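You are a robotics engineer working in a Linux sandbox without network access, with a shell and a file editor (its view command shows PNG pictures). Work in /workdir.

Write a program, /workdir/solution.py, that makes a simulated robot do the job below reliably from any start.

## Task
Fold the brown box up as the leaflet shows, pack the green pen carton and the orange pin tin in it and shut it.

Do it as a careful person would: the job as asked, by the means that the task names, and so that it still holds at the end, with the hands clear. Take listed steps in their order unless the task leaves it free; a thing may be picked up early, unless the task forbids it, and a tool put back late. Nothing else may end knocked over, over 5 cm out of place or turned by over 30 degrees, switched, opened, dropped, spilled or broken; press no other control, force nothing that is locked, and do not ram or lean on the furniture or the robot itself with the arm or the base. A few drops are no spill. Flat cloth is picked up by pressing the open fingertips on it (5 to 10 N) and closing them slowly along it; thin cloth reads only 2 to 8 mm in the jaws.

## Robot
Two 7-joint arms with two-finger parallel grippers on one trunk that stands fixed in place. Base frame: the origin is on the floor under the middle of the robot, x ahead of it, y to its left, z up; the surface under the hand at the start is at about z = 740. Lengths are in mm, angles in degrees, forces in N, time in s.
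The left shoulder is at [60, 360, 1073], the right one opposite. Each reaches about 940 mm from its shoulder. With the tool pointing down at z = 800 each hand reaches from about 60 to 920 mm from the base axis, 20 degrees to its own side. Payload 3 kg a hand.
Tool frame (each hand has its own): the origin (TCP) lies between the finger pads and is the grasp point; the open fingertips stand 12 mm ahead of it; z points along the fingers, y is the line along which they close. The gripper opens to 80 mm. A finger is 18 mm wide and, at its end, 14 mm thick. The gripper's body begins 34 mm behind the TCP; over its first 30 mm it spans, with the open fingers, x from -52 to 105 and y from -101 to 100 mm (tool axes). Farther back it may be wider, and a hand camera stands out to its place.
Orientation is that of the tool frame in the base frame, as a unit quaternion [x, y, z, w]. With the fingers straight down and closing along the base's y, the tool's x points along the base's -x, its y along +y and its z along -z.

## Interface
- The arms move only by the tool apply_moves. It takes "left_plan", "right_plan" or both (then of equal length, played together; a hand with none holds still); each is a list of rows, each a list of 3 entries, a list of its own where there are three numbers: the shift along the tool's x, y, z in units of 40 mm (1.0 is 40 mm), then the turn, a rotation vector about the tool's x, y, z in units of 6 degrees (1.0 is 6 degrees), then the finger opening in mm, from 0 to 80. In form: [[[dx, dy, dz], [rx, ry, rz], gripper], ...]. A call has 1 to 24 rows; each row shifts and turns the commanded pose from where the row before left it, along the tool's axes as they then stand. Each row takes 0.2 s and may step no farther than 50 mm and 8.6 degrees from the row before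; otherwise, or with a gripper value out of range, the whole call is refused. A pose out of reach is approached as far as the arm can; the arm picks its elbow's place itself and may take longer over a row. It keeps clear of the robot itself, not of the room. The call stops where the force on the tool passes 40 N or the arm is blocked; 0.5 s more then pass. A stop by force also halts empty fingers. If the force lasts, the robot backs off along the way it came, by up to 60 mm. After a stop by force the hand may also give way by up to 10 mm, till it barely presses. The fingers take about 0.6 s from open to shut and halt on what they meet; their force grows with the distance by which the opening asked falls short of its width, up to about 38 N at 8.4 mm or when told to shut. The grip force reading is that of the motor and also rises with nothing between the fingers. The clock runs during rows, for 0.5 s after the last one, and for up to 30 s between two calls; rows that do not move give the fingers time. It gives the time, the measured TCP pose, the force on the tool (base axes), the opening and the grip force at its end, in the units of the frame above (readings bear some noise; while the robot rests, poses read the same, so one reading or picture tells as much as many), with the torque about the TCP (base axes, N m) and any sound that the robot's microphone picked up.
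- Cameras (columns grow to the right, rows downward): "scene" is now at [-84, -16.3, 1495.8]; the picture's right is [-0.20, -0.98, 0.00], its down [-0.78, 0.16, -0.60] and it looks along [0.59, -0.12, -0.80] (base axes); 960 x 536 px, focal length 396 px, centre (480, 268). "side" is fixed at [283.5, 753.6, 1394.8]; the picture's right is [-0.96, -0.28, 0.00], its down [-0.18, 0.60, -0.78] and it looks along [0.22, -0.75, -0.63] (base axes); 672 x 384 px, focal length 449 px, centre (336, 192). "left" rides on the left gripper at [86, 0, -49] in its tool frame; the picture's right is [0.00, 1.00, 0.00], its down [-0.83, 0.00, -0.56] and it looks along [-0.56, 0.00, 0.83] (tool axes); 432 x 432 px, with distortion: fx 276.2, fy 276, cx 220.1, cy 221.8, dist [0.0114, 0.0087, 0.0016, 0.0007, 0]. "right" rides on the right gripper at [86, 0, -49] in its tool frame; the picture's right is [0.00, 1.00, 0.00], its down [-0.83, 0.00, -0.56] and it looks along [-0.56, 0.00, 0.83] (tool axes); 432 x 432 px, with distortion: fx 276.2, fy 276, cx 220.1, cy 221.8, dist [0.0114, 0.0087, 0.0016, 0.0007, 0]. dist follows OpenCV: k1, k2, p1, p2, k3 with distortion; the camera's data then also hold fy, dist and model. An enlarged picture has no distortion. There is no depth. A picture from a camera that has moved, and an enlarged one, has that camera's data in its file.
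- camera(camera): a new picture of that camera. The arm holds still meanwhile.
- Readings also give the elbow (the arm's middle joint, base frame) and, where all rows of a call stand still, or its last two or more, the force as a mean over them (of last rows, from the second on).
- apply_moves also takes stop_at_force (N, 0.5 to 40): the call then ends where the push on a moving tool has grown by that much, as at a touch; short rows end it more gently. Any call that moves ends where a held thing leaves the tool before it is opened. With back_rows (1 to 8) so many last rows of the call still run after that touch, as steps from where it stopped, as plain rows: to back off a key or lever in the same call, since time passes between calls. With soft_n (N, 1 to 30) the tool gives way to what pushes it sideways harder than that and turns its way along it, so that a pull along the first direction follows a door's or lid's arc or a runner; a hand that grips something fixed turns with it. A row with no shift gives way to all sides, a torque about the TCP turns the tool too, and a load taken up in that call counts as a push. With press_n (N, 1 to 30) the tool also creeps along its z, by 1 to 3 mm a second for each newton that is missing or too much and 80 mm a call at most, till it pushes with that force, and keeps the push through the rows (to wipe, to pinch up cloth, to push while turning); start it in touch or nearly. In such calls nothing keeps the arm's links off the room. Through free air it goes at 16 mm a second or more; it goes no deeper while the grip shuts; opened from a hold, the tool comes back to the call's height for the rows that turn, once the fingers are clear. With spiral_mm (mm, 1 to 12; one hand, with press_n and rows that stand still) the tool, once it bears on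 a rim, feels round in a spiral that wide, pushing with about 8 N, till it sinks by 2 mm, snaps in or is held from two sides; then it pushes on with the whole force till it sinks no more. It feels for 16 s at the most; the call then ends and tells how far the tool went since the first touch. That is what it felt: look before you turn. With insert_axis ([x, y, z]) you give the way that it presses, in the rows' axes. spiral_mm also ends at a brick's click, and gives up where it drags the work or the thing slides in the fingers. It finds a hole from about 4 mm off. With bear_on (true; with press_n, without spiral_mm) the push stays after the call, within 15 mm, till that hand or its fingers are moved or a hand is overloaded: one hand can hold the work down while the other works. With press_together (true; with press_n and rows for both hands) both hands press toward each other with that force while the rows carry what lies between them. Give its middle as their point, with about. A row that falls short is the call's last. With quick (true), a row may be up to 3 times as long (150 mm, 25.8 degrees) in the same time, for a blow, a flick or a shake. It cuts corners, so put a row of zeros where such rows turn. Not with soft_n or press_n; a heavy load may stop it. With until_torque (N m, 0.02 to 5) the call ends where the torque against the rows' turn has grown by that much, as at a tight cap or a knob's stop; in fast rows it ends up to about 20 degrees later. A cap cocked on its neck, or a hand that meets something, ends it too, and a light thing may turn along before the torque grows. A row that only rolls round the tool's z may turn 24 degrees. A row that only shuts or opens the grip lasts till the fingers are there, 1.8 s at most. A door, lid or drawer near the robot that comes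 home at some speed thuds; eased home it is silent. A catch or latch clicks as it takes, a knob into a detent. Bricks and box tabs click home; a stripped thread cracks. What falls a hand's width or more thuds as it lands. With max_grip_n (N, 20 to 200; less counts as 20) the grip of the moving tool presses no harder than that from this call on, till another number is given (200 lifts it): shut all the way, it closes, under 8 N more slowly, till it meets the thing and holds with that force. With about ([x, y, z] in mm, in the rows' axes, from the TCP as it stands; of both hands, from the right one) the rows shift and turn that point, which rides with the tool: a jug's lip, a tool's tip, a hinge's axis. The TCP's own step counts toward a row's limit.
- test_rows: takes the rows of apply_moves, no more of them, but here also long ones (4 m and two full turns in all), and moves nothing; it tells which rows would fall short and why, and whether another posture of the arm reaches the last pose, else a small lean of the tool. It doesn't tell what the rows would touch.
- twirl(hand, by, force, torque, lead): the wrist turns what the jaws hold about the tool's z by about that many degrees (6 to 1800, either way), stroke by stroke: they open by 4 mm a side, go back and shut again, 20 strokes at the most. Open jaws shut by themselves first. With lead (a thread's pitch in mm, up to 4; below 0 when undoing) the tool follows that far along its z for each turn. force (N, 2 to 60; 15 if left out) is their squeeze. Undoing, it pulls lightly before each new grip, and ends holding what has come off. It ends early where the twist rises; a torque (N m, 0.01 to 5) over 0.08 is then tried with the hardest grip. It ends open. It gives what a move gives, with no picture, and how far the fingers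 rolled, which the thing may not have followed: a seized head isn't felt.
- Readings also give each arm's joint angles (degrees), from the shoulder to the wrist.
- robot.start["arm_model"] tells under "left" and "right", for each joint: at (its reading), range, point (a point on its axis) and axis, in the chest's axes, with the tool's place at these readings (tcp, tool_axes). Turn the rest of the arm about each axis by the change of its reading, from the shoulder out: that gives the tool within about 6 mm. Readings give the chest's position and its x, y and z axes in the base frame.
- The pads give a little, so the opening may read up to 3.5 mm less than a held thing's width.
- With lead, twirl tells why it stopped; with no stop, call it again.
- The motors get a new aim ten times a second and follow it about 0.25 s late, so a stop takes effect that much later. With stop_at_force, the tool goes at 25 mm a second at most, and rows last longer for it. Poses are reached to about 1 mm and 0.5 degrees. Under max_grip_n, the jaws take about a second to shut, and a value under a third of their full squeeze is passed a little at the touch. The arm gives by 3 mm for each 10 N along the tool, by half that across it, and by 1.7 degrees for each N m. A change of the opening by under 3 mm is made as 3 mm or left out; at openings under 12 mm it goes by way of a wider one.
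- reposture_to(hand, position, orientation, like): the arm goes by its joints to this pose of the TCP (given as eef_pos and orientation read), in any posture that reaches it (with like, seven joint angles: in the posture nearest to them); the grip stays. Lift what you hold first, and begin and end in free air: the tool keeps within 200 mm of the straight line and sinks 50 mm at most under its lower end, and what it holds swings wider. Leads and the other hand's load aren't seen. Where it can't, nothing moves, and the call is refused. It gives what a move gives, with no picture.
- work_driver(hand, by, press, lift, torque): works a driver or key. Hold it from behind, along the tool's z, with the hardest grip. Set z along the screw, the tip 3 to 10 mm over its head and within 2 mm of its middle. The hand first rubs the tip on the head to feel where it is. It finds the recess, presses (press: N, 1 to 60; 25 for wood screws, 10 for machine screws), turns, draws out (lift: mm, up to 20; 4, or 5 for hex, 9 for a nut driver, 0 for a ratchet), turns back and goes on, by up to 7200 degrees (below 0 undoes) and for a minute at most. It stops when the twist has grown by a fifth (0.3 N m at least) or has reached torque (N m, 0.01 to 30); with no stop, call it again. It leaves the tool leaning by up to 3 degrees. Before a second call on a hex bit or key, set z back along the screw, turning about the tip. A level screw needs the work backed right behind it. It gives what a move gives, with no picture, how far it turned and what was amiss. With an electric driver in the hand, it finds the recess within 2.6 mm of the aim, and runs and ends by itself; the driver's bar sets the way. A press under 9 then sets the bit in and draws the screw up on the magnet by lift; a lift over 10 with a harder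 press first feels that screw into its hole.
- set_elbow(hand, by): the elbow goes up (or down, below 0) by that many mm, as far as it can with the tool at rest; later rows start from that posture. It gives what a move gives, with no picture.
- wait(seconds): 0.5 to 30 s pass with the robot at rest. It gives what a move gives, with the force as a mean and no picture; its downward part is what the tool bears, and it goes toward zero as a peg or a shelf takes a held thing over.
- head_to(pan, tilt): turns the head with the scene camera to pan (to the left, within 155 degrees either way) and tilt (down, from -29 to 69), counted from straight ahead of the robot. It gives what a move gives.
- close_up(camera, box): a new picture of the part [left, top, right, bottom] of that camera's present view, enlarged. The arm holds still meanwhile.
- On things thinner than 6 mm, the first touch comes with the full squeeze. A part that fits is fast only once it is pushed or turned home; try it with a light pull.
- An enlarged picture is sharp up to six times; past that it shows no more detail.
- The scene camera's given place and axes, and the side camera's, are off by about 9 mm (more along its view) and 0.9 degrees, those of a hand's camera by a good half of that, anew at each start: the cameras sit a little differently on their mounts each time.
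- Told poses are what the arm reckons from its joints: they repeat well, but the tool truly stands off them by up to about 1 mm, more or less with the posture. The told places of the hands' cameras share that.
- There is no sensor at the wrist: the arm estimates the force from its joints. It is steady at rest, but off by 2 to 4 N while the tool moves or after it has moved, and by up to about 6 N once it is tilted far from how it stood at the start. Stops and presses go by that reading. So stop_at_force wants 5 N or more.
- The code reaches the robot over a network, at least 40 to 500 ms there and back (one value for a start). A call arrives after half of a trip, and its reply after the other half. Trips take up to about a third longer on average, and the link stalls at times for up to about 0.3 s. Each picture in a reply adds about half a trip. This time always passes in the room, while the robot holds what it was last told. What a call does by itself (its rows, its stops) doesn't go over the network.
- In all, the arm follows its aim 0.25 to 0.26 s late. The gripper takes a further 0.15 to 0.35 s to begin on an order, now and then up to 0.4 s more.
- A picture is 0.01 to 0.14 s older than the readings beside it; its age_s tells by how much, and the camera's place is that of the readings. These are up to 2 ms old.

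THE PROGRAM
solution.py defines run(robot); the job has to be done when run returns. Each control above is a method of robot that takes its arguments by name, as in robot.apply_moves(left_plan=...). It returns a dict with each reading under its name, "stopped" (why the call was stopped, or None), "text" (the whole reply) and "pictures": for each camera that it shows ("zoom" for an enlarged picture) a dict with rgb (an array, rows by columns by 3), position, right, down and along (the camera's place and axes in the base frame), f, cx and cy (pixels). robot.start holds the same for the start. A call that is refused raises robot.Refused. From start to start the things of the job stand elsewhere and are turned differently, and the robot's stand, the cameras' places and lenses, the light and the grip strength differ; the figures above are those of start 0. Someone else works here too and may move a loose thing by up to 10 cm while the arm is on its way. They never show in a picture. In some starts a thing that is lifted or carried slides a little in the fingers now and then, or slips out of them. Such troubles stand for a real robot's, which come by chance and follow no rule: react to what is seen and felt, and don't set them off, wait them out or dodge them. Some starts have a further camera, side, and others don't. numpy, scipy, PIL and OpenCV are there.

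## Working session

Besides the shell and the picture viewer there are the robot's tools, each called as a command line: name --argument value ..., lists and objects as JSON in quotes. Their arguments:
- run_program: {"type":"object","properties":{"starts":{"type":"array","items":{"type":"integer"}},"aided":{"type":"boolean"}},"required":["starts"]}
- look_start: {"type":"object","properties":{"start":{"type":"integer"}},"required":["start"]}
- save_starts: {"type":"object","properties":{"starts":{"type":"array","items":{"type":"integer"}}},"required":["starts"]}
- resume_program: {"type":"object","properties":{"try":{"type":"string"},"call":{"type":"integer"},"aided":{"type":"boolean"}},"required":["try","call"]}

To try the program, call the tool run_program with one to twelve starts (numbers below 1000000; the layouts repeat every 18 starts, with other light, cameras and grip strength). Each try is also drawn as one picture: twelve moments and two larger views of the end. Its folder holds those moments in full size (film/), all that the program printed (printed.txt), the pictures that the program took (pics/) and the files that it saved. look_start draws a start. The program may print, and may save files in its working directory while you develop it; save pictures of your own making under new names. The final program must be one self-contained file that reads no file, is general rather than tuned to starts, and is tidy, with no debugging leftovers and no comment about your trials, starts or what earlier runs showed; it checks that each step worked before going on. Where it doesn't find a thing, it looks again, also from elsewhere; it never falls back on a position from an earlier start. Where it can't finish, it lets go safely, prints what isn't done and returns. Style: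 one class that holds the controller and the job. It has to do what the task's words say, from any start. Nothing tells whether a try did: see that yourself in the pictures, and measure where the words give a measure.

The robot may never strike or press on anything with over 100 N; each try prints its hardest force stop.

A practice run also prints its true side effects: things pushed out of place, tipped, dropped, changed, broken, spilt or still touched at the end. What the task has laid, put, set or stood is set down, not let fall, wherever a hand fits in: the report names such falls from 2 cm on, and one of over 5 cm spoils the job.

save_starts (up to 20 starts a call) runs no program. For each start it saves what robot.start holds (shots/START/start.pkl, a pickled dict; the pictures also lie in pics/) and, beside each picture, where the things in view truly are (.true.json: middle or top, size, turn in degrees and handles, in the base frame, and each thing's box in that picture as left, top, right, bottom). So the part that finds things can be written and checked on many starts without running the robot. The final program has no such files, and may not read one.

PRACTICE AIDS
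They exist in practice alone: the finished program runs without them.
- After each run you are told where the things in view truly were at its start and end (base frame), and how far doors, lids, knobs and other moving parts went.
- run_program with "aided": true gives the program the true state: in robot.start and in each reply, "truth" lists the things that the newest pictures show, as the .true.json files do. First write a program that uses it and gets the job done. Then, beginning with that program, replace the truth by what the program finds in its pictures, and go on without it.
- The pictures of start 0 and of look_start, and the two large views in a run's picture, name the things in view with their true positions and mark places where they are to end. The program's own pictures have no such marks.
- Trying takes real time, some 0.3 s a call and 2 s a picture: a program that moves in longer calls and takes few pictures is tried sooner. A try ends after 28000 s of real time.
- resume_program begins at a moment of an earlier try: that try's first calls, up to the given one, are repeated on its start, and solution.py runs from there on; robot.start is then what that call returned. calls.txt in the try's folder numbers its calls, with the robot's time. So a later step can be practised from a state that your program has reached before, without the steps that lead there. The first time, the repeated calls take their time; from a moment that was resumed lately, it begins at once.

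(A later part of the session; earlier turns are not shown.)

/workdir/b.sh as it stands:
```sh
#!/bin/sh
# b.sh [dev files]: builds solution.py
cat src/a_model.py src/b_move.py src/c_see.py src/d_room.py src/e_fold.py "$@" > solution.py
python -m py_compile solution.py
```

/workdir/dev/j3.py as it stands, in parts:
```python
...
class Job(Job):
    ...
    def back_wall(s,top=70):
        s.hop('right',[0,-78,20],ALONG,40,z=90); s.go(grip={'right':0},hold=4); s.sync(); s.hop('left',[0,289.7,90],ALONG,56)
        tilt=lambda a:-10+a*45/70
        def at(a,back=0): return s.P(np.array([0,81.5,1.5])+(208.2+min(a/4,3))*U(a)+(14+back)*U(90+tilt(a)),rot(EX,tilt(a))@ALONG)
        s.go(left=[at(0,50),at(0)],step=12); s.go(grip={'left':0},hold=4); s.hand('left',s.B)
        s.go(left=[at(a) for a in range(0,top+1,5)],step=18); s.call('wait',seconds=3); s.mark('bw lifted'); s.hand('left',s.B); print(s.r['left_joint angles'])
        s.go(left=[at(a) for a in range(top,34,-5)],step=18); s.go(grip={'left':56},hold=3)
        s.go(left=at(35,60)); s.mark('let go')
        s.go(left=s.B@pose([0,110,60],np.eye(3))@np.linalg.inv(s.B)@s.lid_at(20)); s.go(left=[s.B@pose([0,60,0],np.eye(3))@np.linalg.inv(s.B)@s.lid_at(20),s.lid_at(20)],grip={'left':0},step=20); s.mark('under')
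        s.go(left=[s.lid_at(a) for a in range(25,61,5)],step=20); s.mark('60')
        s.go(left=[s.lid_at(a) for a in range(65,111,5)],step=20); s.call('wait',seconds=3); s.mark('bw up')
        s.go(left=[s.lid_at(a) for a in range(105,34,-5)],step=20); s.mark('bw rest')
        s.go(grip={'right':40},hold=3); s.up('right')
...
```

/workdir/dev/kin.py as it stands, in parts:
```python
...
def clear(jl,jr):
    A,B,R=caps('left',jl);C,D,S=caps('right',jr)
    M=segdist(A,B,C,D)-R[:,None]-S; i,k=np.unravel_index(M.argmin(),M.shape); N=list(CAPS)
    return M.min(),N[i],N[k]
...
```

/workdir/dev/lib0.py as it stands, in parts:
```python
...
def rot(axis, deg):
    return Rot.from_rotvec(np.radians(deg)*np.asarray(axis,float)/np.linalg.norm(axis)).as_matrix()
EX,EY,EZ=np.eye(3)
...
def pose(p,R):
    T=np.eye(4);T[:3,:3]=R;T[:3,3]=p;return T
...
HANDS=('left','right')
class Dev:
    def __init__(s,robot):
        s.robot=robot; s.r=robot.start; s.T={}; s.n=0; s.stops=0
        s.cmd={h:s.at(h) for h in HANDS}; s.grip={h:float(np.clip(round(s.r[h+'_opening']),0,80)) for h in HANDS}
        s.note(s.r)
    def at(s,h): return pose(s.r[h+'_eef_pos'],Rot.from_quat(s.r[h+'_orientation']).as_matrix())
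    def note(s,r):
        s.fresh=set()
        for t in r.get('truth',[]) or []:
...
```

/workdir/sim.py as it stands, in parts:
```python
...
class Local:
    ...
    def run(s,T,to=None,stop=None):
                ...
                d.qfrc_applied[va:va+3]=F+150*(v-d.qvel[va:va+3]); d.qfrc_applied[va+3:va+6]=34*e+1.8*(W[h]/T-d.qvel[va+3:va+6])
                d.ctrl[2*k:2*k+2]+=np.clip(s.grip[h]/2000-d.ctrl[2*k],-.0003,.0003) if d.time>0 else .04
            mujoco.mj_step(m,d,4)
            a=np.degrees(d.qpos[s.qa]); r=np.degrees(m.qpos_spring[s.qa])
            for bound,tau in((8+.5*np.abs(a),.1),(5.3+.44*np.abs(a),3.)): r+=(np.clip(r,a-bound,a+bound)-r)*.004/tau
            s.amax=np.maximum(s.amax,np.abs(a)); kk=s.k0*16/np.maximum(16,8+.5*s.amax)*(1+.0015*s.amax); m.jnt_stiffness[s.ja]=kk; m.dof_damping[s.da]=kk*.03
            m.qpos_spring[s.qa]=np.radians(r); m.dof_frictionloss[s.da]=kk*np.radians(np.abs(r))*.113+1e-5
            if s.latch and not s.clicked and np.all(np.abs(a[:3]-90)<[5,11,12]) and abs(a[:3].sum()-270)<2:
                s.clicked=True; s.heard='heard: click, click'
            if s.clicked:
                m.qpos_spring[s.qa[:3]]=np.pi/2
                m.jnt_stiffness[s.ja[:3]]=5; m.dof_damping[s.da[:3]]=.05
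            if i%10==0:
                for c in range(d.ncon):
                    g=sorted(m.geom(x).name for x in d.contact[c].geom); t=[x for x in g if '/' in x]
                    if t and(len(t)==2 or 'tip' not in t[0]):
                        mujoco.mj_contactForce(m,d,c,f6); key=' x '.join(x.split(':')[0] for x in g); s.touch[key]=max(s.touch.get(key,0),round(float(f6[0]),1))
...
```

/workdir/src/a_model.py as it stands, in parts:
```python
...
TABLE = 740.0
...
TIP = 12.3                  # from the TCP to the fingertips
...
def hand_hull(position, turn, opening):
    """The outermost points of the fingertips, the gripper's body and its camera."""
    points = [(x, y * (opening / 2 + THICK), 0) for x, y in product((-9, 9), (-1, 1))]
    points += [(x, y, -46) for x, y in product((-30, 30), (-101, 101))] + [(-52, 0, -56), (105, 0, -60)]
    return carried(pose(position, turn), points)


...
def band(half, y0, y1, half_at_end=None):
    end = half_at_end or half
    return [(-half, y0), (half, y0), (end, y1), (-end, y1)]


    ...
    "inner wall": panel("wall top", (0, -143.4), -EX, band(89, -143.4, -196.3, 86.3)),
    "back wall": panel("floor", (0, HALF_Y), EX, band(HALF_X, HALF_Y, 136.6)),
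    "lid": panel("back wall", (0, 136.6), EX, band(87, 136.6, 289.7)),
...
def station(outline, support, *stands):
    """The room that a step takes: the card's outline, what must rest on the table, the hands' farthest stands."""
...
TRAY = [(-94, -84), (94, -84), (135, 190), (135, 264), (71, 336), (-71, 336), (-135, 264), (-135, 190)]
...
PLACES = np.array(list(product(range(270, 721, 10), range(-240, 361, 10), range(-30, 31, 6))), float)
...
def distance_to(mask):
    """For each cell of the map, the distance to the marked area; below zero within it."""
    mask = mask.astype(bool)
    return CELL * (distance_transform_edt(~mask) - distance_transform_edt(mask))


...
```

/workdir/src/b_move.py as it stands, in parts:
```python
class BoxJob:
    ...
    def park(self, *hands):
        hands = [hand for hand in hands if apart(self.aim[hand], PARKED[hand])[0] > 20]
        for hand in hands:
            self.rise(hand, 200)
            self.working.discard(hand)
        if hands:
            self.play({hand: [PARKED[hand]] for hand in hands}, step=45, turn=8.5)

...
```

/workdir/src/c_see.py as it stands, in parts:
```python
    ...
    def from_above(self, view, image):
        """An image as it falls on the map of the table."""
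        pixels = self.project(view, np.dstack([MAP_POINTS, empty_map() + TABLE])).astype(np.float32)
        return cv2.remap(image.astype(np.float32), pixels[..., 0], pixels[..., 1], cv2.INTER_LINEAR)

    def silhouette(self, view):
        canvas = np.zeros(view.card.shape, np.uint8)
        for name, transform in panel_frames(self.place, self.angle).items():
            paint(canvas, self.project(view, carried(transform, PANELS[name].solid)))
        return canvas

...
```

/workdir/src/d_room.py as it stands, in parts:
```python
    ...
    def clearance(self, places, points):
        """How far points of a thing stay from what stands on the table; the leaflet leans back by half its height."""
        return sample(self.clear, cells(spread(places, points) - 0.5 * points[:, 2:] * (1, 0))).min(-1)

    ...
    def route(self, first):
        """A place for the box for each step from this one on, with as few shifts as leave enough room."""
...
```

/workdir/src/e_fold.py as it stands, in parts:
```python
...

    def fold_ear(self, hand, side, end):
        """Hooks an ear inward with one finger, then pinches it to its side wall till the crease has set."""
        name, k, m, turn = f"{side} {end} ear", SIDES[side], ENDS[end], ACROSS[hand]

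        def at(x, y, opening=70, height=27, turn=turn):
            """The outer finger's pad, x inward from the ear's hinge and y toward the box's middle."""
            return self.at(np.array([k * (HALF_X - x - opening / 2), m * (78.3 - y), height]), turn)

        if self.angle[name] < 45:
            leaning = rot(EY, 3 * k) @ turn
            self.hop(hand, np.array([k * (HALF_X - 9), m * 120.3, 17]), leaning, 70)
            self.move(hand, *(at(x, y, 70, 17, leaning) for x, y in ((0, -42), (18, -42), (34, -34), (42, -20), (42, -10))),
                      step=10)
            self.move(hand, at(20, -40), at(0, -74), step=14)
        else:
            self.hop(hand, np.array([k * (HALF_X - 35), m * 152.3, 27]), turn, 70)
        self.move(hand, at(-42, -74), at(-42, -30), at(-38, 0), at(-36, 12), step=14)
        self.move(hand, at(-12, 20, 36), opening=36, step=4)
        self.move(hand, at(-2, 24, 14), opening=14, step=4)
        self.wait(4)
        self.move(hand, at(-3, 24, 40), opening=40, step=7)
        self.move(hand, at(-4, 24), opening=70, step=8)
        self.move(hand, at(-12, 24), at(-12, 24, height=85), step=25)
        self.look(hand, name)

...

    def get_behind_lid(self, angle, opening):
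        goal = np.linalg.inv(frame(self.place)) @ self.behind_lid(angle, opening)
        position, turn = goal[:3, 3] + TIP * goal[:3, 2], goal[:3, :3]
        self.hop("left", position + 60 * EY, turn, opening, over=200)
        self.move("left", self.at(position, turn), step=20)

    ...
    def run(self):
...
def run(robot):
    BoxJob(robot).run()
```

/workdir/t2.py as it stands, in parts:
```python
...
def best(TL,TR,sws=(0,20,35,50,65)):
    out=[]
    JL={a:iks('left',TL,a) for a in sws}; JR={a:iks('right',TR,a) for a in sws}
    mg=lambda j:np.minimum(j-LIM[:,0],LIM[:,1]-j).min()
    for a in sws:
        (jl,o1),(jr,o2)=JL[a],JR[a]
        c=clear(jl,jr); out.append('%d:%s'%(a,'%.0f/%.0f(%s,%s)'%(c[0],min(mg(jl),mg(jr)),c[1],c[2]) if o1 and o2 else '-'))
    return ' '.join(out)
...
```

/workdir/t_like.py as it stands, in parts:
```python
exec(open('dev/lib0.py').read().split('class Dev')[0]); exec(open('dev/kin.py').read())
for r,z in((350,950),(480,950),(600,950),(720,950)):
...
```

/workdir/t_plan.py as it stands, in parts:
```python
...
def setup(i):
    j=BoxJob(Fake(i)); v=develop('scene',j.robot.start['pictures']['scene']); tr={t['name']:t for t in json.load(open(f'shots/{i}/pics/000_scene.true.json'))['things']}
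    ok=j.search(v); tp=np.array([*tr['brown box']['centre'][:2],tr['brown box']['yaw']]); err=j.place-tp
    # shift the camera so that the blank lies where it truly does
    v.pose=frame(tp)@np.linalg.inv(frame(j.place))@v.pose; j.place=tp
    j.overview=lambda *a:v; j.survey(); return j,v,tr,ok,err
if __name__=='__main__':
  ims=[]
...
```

View /workdir/m0.png

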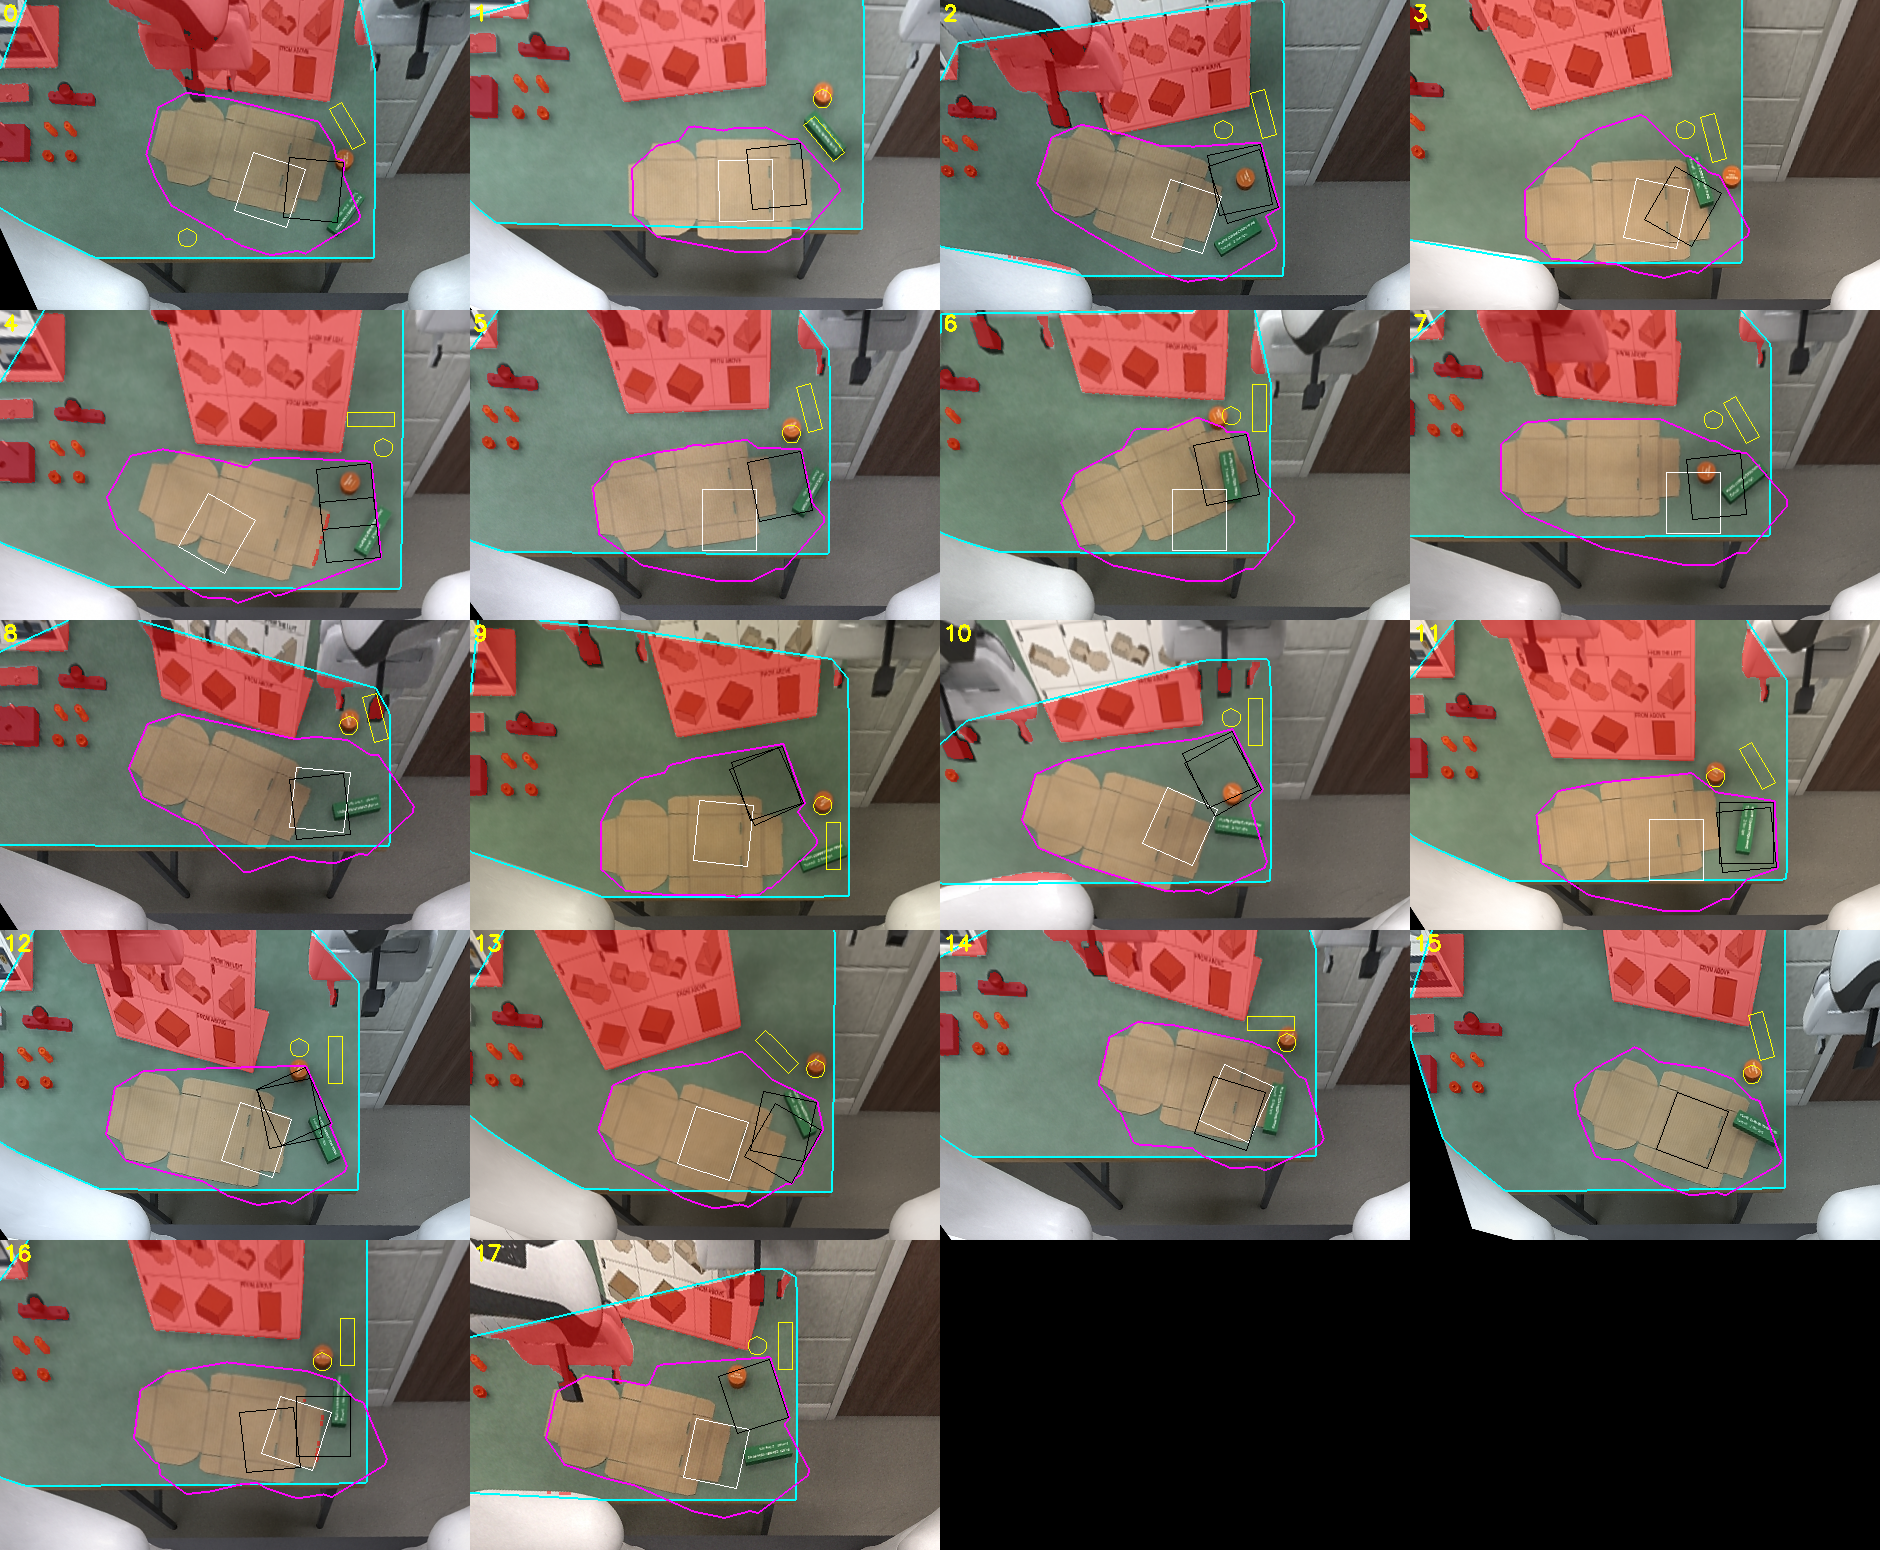

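```bash
cd /workdir; cat > ed.py <<'E'
import glob
def sub(a,b,n=1):
    hit=[p for p in glob.glob('/workdir/src/*.py') if a in open(p).read()]
    assert len(hit)==1,(len(hit),a[:70]); t=open(hit[0]).read(); assert n==0 or t.count(a)==n,(t.count(a),a[:70]); open(hit[0],'w').write(t.replace(a,b))
E
python - <<'E'
from ed import sub
sub("REACH[1] - distance) / 2","REACH[1] - distance)")
sub("REACH = (290, 755) ","REACH = (285, 760) ")
sub("np.minimum(shared, 30) - 0.03 * effort)]","np.minimum(shared, 28) - 0.03 * effort - 0.25 * abs(PLACES[:, 2]))]")
sub("effort = np.linalg.norm((PLACES - place) * (1, 1, 4), axis=1)","effort = np.linalg.norm((PLACES - place) * (1, 1, 3), axis=1)")
sub("station(TRAY, band(95, -85, 85)","station(TRAY, band(85, -82, 82)")
sub("""        return best[1] is not None and self.match(view)
""","""            self.match(view)
        return best[1] is not None
""")
sub("""            if all(map(self.agrees, views)):""","""            if all(map(self.agrees, views)):""")
sub("""(table == 0) & (distance_to(own) > 12)""","""(table == 0) & (distance_to(own) > np.where(card, 40, 12))""")
sub("""        own = self.from_above(view, self.silhouette(view)) > 0.5
""","""        own, card = (self.from_above(view, image) > 0.3 for image in (self.silhouette(view), view.card))
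""")
sub("""        places = np.array(list(product(range(240, 800, 12), range(-420, 300, 12), range(-30, 121, 15))), float)
""","""        places = np.array(list(product(range(240, 800, 12), range(-420, int(route["lid"][1]) + 70, 12),
                                       range(-30, 121, 15))), float)
""")
E
./b.sh; cat > t_kin.py <<'E'
import sys,numpy as np
import t_plan as tp
from t_plan import *
K={}; exec(open('dev/lib0.py').read().split('class Dev')[0]+open('dev/kin.py').read(),K)
class Kin:
    class Refused(Exception): pass
    def __init__(s,start):
        s.start=start; s.T={h:pose(start[h+'_eef_pos'],Rotation.from_quat(start[h+'_orientation']).as_matrix()) for h in HANDS}
        s.j={h:np.array(start[h+'_joint angles']) for h in HANDS}; s.g={h:80 for h in HANDS}; s.reset(); s.rows=0; s.calls=0
    def reset(s): s.worst=(999,); s.lim=(999,); s.out=set(); s.sw=[]; s.hit=(999,)
    def read(s):
        r=dict(text='click, click',stopped=None); s.calls+=1
        for h in HANDS: r.update({h+'_eef_pos':s.T[h][:3,3].copy(),h+'_orientation':Rotation.from_matrix(s.T[h][:3,:3]).as_quat(),h+'_opening':{34:41,46:53,0:9}.get(s.g[h],s.g[h])})
        return r
    def apply_moves(s,stop_at_force=None,**P):
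        n={len(p) for p in P.values()}; assert len(n)==1 and 1<=max(n)<=24
        for i in range(max(n)):
            s.rows+=1
            for k,p in P.items():
                h=k[:-5]; a,b,g=p[i]; a=np.array(a)*40; b=np.array(b)*6; assert np.linalg.norm(a)<=50 and np.linalg.norm(b)<=8.6 and 0<=g<=80
                s.T[h]=s.T[h]@pose(a,rot(b,1)); s.g[h]=g; s.j[h],ok=K['ik'](h,s.T[h],s.j[h],6)
                if not ok: s.out.add(h)
                mg=np.minimum(s.j[h]-K['LIM'][:,0],K['LIM'][:,1]-s.j[h]); s.lim=min(s.lim,(round(mg.min()),h[0]+str(mg.argmin()+1)))
                T=s.T[h]; H=hand_hull(T[:3,3]+TIP*T[:3,2]-TABLE*EZ,T[:3,:3],g); H=H[H[:,2]<265]
                if len(H): s.hit=min(s.hit,(round(s.job.clearance(np.zeros(3),H)),h))
            if i%2==0 or i==max(n)-1: c=K['clear'](s.j['left'],s.j['right']); s.worst=min(s.worst,(round(c[0]),*c[1:]))
        return s.read()
    def wait(s,seconds): return s.read()
    def reposture_to(s,hand,position,orientation,like):
        s.j[hand],ok=K['ik'](hand,s.T[hand],like); s.sw.append(round(K['swivel'](hand,s.j[hand]))); return s.read()
def check(i,verbose):
    j,v,tr,ok,err=setup(i); r=j.robot=Kin(j.robot.start); r.job=j; j.survey=lambda:0; j.overview=lambda *a:j.park(*HANDS) or type('V',(),{})(); j.picture=lambda c:None
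    j.search=lambda v:True; j.climb=lambda v:0; j.fit=lambda *a:0; j.agrees=lambda v:True
    nxt={}
    def match(v,names=()):
        j.angle.update(nxt); nxt.clear(); return True
    j.match=match; j.spot=lambda v,n:(keep[n],True); keep=dict(j.goods)
    def after(name,f):
        old=getattr(j,name)
        def new(*a,**k):
            if name=='fold_ear': f(*a)
            x=old(*a,**k); f(*a); return x
        setattr(j,name,new)
    after('lift',lambda h,n,*a:nxt.update({n:19})); after('fold',lambda h,n,*a:nxt.update({n:64 if 'flap' in n else 92})); after('fold_ear',lambda h,s,e:0 if 0 else nxt.update({f'{s} {e} ear':90}))
    after('put',lambda n,p,*a:keep.update({n:np.array(p,float)})); after('get_behind_lid',lambda a,g:nxt.update({'back wall':35} if g==0 else {}))
    old=j.insist; out=[]
    def insist(what,step,tries=4):
        old(what,step,tries)
        if verbose or r.worst[0]<5 or r.lim[0]<5 or r.out or r.hit[0]<5: out.append(f'   {what}: {np.round(j.place)} arms {r.worst} lim {r.lim} hit {r.hit} {r.out or ""} {r.sw if verbose else ""}')
        r.reset()
    j.insist=insist; j.run(); print(i,r.calls,r.rows); print('\n'.join(out))
if __name__=='__main__':
    for i in (map(int,sys.argv[1:]) if len(sys.argv)>1 else range(18)): check(i,len(sys.argv)==2)
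E
python t_plan.py; time python t_kin.py 9
```

```text
0 True [ -7. -10.  -0.] [574.  65. -14.] | [480.  50.   0.] ls 122 rs 29 f 96 [510.  10.   0.] be 96 lf 68 llw 28 rlw 35 l 129 | e4 [ 672. -192.   30.] 45 33 20| e7 [ 360. -216.  -30.] 35 32 48
1 True [-5.  7. -1.] [479.  23.   1.] | ls 40 rs 40 f 39 [490. -40.   0.] be 44 lf 54 llw 33 rlw 34 l 40 | e5 | e3 
2 True [-11.  -9.   0.] [463. 215. -18.] | [390. 120.   0.] ls 55 rs 29 f 55 [480. -50.  18.] be 29 lf 33 llw 21 rlw 24 [480. -50.   0.] l 50 | e0 [ 696. -120.   15.] 32 27 23| e3 [660. -24.  30.] 30 134 16
3 True [38. 28. -0.] [418. 165.   2.] | [400. 140.   0.] ls 72 rs 29 f 63 [500. -20.   0.] be 44 lf 44 llw 32 rlw 37 l 47 | e14 [708. -24.  45.] 36 61 21| e15 [744. -96. -30.] 115 26 24
4 True [ 8. 28.  1.] [413.  92. -17.] | [350.  60.   0.] ls 67 rs 29 f 42 [ 370. -150.    0.] be 52 lf 61 llw 28 rlw 29 l 26 | e22 [ 516. -300.    0.] 46 38 21| e21 
5 True [13. 17.  0.] [493. 136.   8.] | [450.  90.   0.] ls 62 rs 29 f 62 [480. -60.   0.] be 84 lf 85 llw 35 rlw 28 l 80 | e3 [ 780. -180.    0.] 135 32 18| e1 
6 True [ 3. -7.  0.] [535. 147.  23.] | [450.  90.   0.] ls 62 rs 29 f 60 [520.  40.   0.] be 95 lf 38 llw 28 rlw 36 l 98 | e8 [732. -84.   0.] 31 38 25| e10 [732. -24.  75.] 17 95 6
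7 True [-6. -9. -1.] [574. 239.   0.] | [470.  60.   0.] ls 31 rs 31 f 31 [500. -20.   0.] be 51 lf 61 llw 32 rlw 35 l 46 | e1 [ 672. -180.    0.] 32 35 48| e1 [684. -84. -30.] 34 125 22
8 True [-4. -7. -0.] [538. 124. -23.] | [ 510. -110.   -6.] ls 31 rs 29 f 31 [480. -60.   0.] be 31 lf 41 llw 35 rlw 28 l 26 | e8 [ 756. -276.   15.] 40 9 3| e11 
9 True [-1. 35.  0.] [372. 118.   0.] | ls 86 rs 14 f 41 [ 440. -100.    0.] be 105 lf 105 llw 30 rlw 30 l 96 | e9 [ 624. -216.   15.] 33 36 27| e7 [ 612. -120.  -15.] 32 143 22
10 True [19. -2. -0.] [418. 260. -17.] | [410. 130.   0.] ls 39 rs 32 f 39 [540.   0.  24.] be 36 lf 40 llw 33 rlw 35 [540.   0.   0.] l 33 | e11 [744. -96.   0.] 30 29 27| e10 [708.   0.  15.] 18 119 19
11 True [ 6. 15.  0.] [427. 126.   6.] | [450. -80.   0.] ls 30 rs 25 f 30 [ 390. -140.    6.] be 35 lf 32 llw 32 rlw 27 [ 390. -140.    0.] l 38 | e2 [ 684. -168.   75.] 34 43 43| e2 [ 768. -156.  -30.] 106 101 23
12 True [-6.  2. -1.] [441. 186. -11.] | [410.   0.   0.] ls 68 rs 29 f 41 [510. -30.  24.] be 27 lf 27 llw 33 rlw 26 [470. -10.   0.] l 29 | e4 [ 660. -168.    0.] 32 41 51| e5 [696. -48.  30.] 39 155 23
13 True [18. 11.  1.] [410. 121. -18.] | ls 40 rs 40 f 30 [ 440. -100.    0.] be 57 lf 57 llw 30 rlw 37 l 60 | e11 [660. -84.  30.] 31 108 24| e12 
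14 True [ 9. 18.  0.] [580.  28. -13.] | [500.  20.   0.] ls 64 rs 31 f 64 be 54 lf 64 llw 16 rlw 64 l 49 | e2 [ 780. -144.   90.] 49 67 8| e1 
15 True [-7.  0.  0.] [449.   3. -20.] | ls 86 rs 82 f 48 be 75 lf 84 llw 46 rlw 60 l 55 | e3 [ 732. -204.   15.] 99 36 18| e3 
16 True [ 8. 27. -0.] [478. 103.  -8.] | ls 83 rs 13 f 70 [500. -20.   0.] be 89 lf 97 llw 32 rlw 29 l 100 | e21 [ 648. -204.    0.] 75 29 19| e20 
17 True [25. -3. -1.] [448. 276. -13.] | [400. 140.   0.] ls 63 rs 29 f 63 [500. -10.   0.] be 39 lf 39 llw 27 rlw 29 l 42 | e0 [708. -48.  30.] 33 33 29| e3 [672.  24. -15.] 19 131 9
0.8265132904052734
The box is folded, packed and shut.
9 367 2201
   putting the green pen carton aside: [372. 118.   0.] arms (241, 'h1', 'h2') lim (1, 'l4') hit (119, 'right')  [43, 39, 39]
   putting the orange pin tin aside: [372. 118.   0.] arms (560, 'h1', 'h2') lim (32, 'r4') hit (94, 'right')  []
   folding the left side up: [372. 118.   0.] arms (32, 'cam', 'h1') lim (16, 'l4') hit (195, 'right')  [36]
   folding the right side up: [372. 118.   0.] arms (-10, 'disc', 'h1') lim (0, 'l3') hit (83, 'right') {'left'} []
   folding the front ears in: [372. 118.   0.] arms (3, 'disc', 'h2') lim (0, 'l3') hit (186, 'right') {'left'} []
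   rolling the front wall over them: [372. 118.   0.] arms (-43, 'disc', 'h2') lim (0, 'l3') hit (303, 'left') {'left'} []
   folding the back ears in: [ 440. -100.    0.] arms (32, 'disc', 'blk') lim (6, 'l4') hit (114, 'left')  [37]
   folding the lid's flap: [ 440. -100.    0.] arms (10, 'h1', 'blk') lim (17, 'l4') hit (182, 'left')  []
   folding the lid's left wing: [ 440. -100.    0.] arms (-18, 'disc', 'disc') lim (0, 'l3') hit (200, 'right') {'left'} []
   folding the lid's right wing: [ 440. -100.    0.] arms (20, 'blk', 'h2') lim (24, 'l4') hit (31, 'left')  []
   folding the back wall up: [ 440. -100.    0.] arms (23, 'h1', 'm7') lim (18, 'l4') hit (211, 'right')  [36]
   packing the green pen carton: [ 440. -100.    0.] arms (467, 'l4', 'br') lim (23, 'r4') hit (119, 'right')  []
   packing the orange pin tin: [ 440. -100.    0.] arms (422, 'br', 'disc') lim (23, 'r4') hit (116, 'right')  []
   putting the green pen carton aside: [ 440. -100.    0.] arms (422, 'disc', 'm7') lim (27, 'r4') hit (93, 'right')  []
   putting the orange pin tin aside: [ 440. -100.    0.] arms (394, 'l4', 'br') lim (6, 'r4') hit (154, 'right')  []
   shutting the lid: [ 440. -100.    0.] arms (39, 'h1', 'blk') lim (7, 'r4') hit (238, 'left')  [56]
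real	0m9.890s
user	0m9.310s
sys	0m0.638s
```

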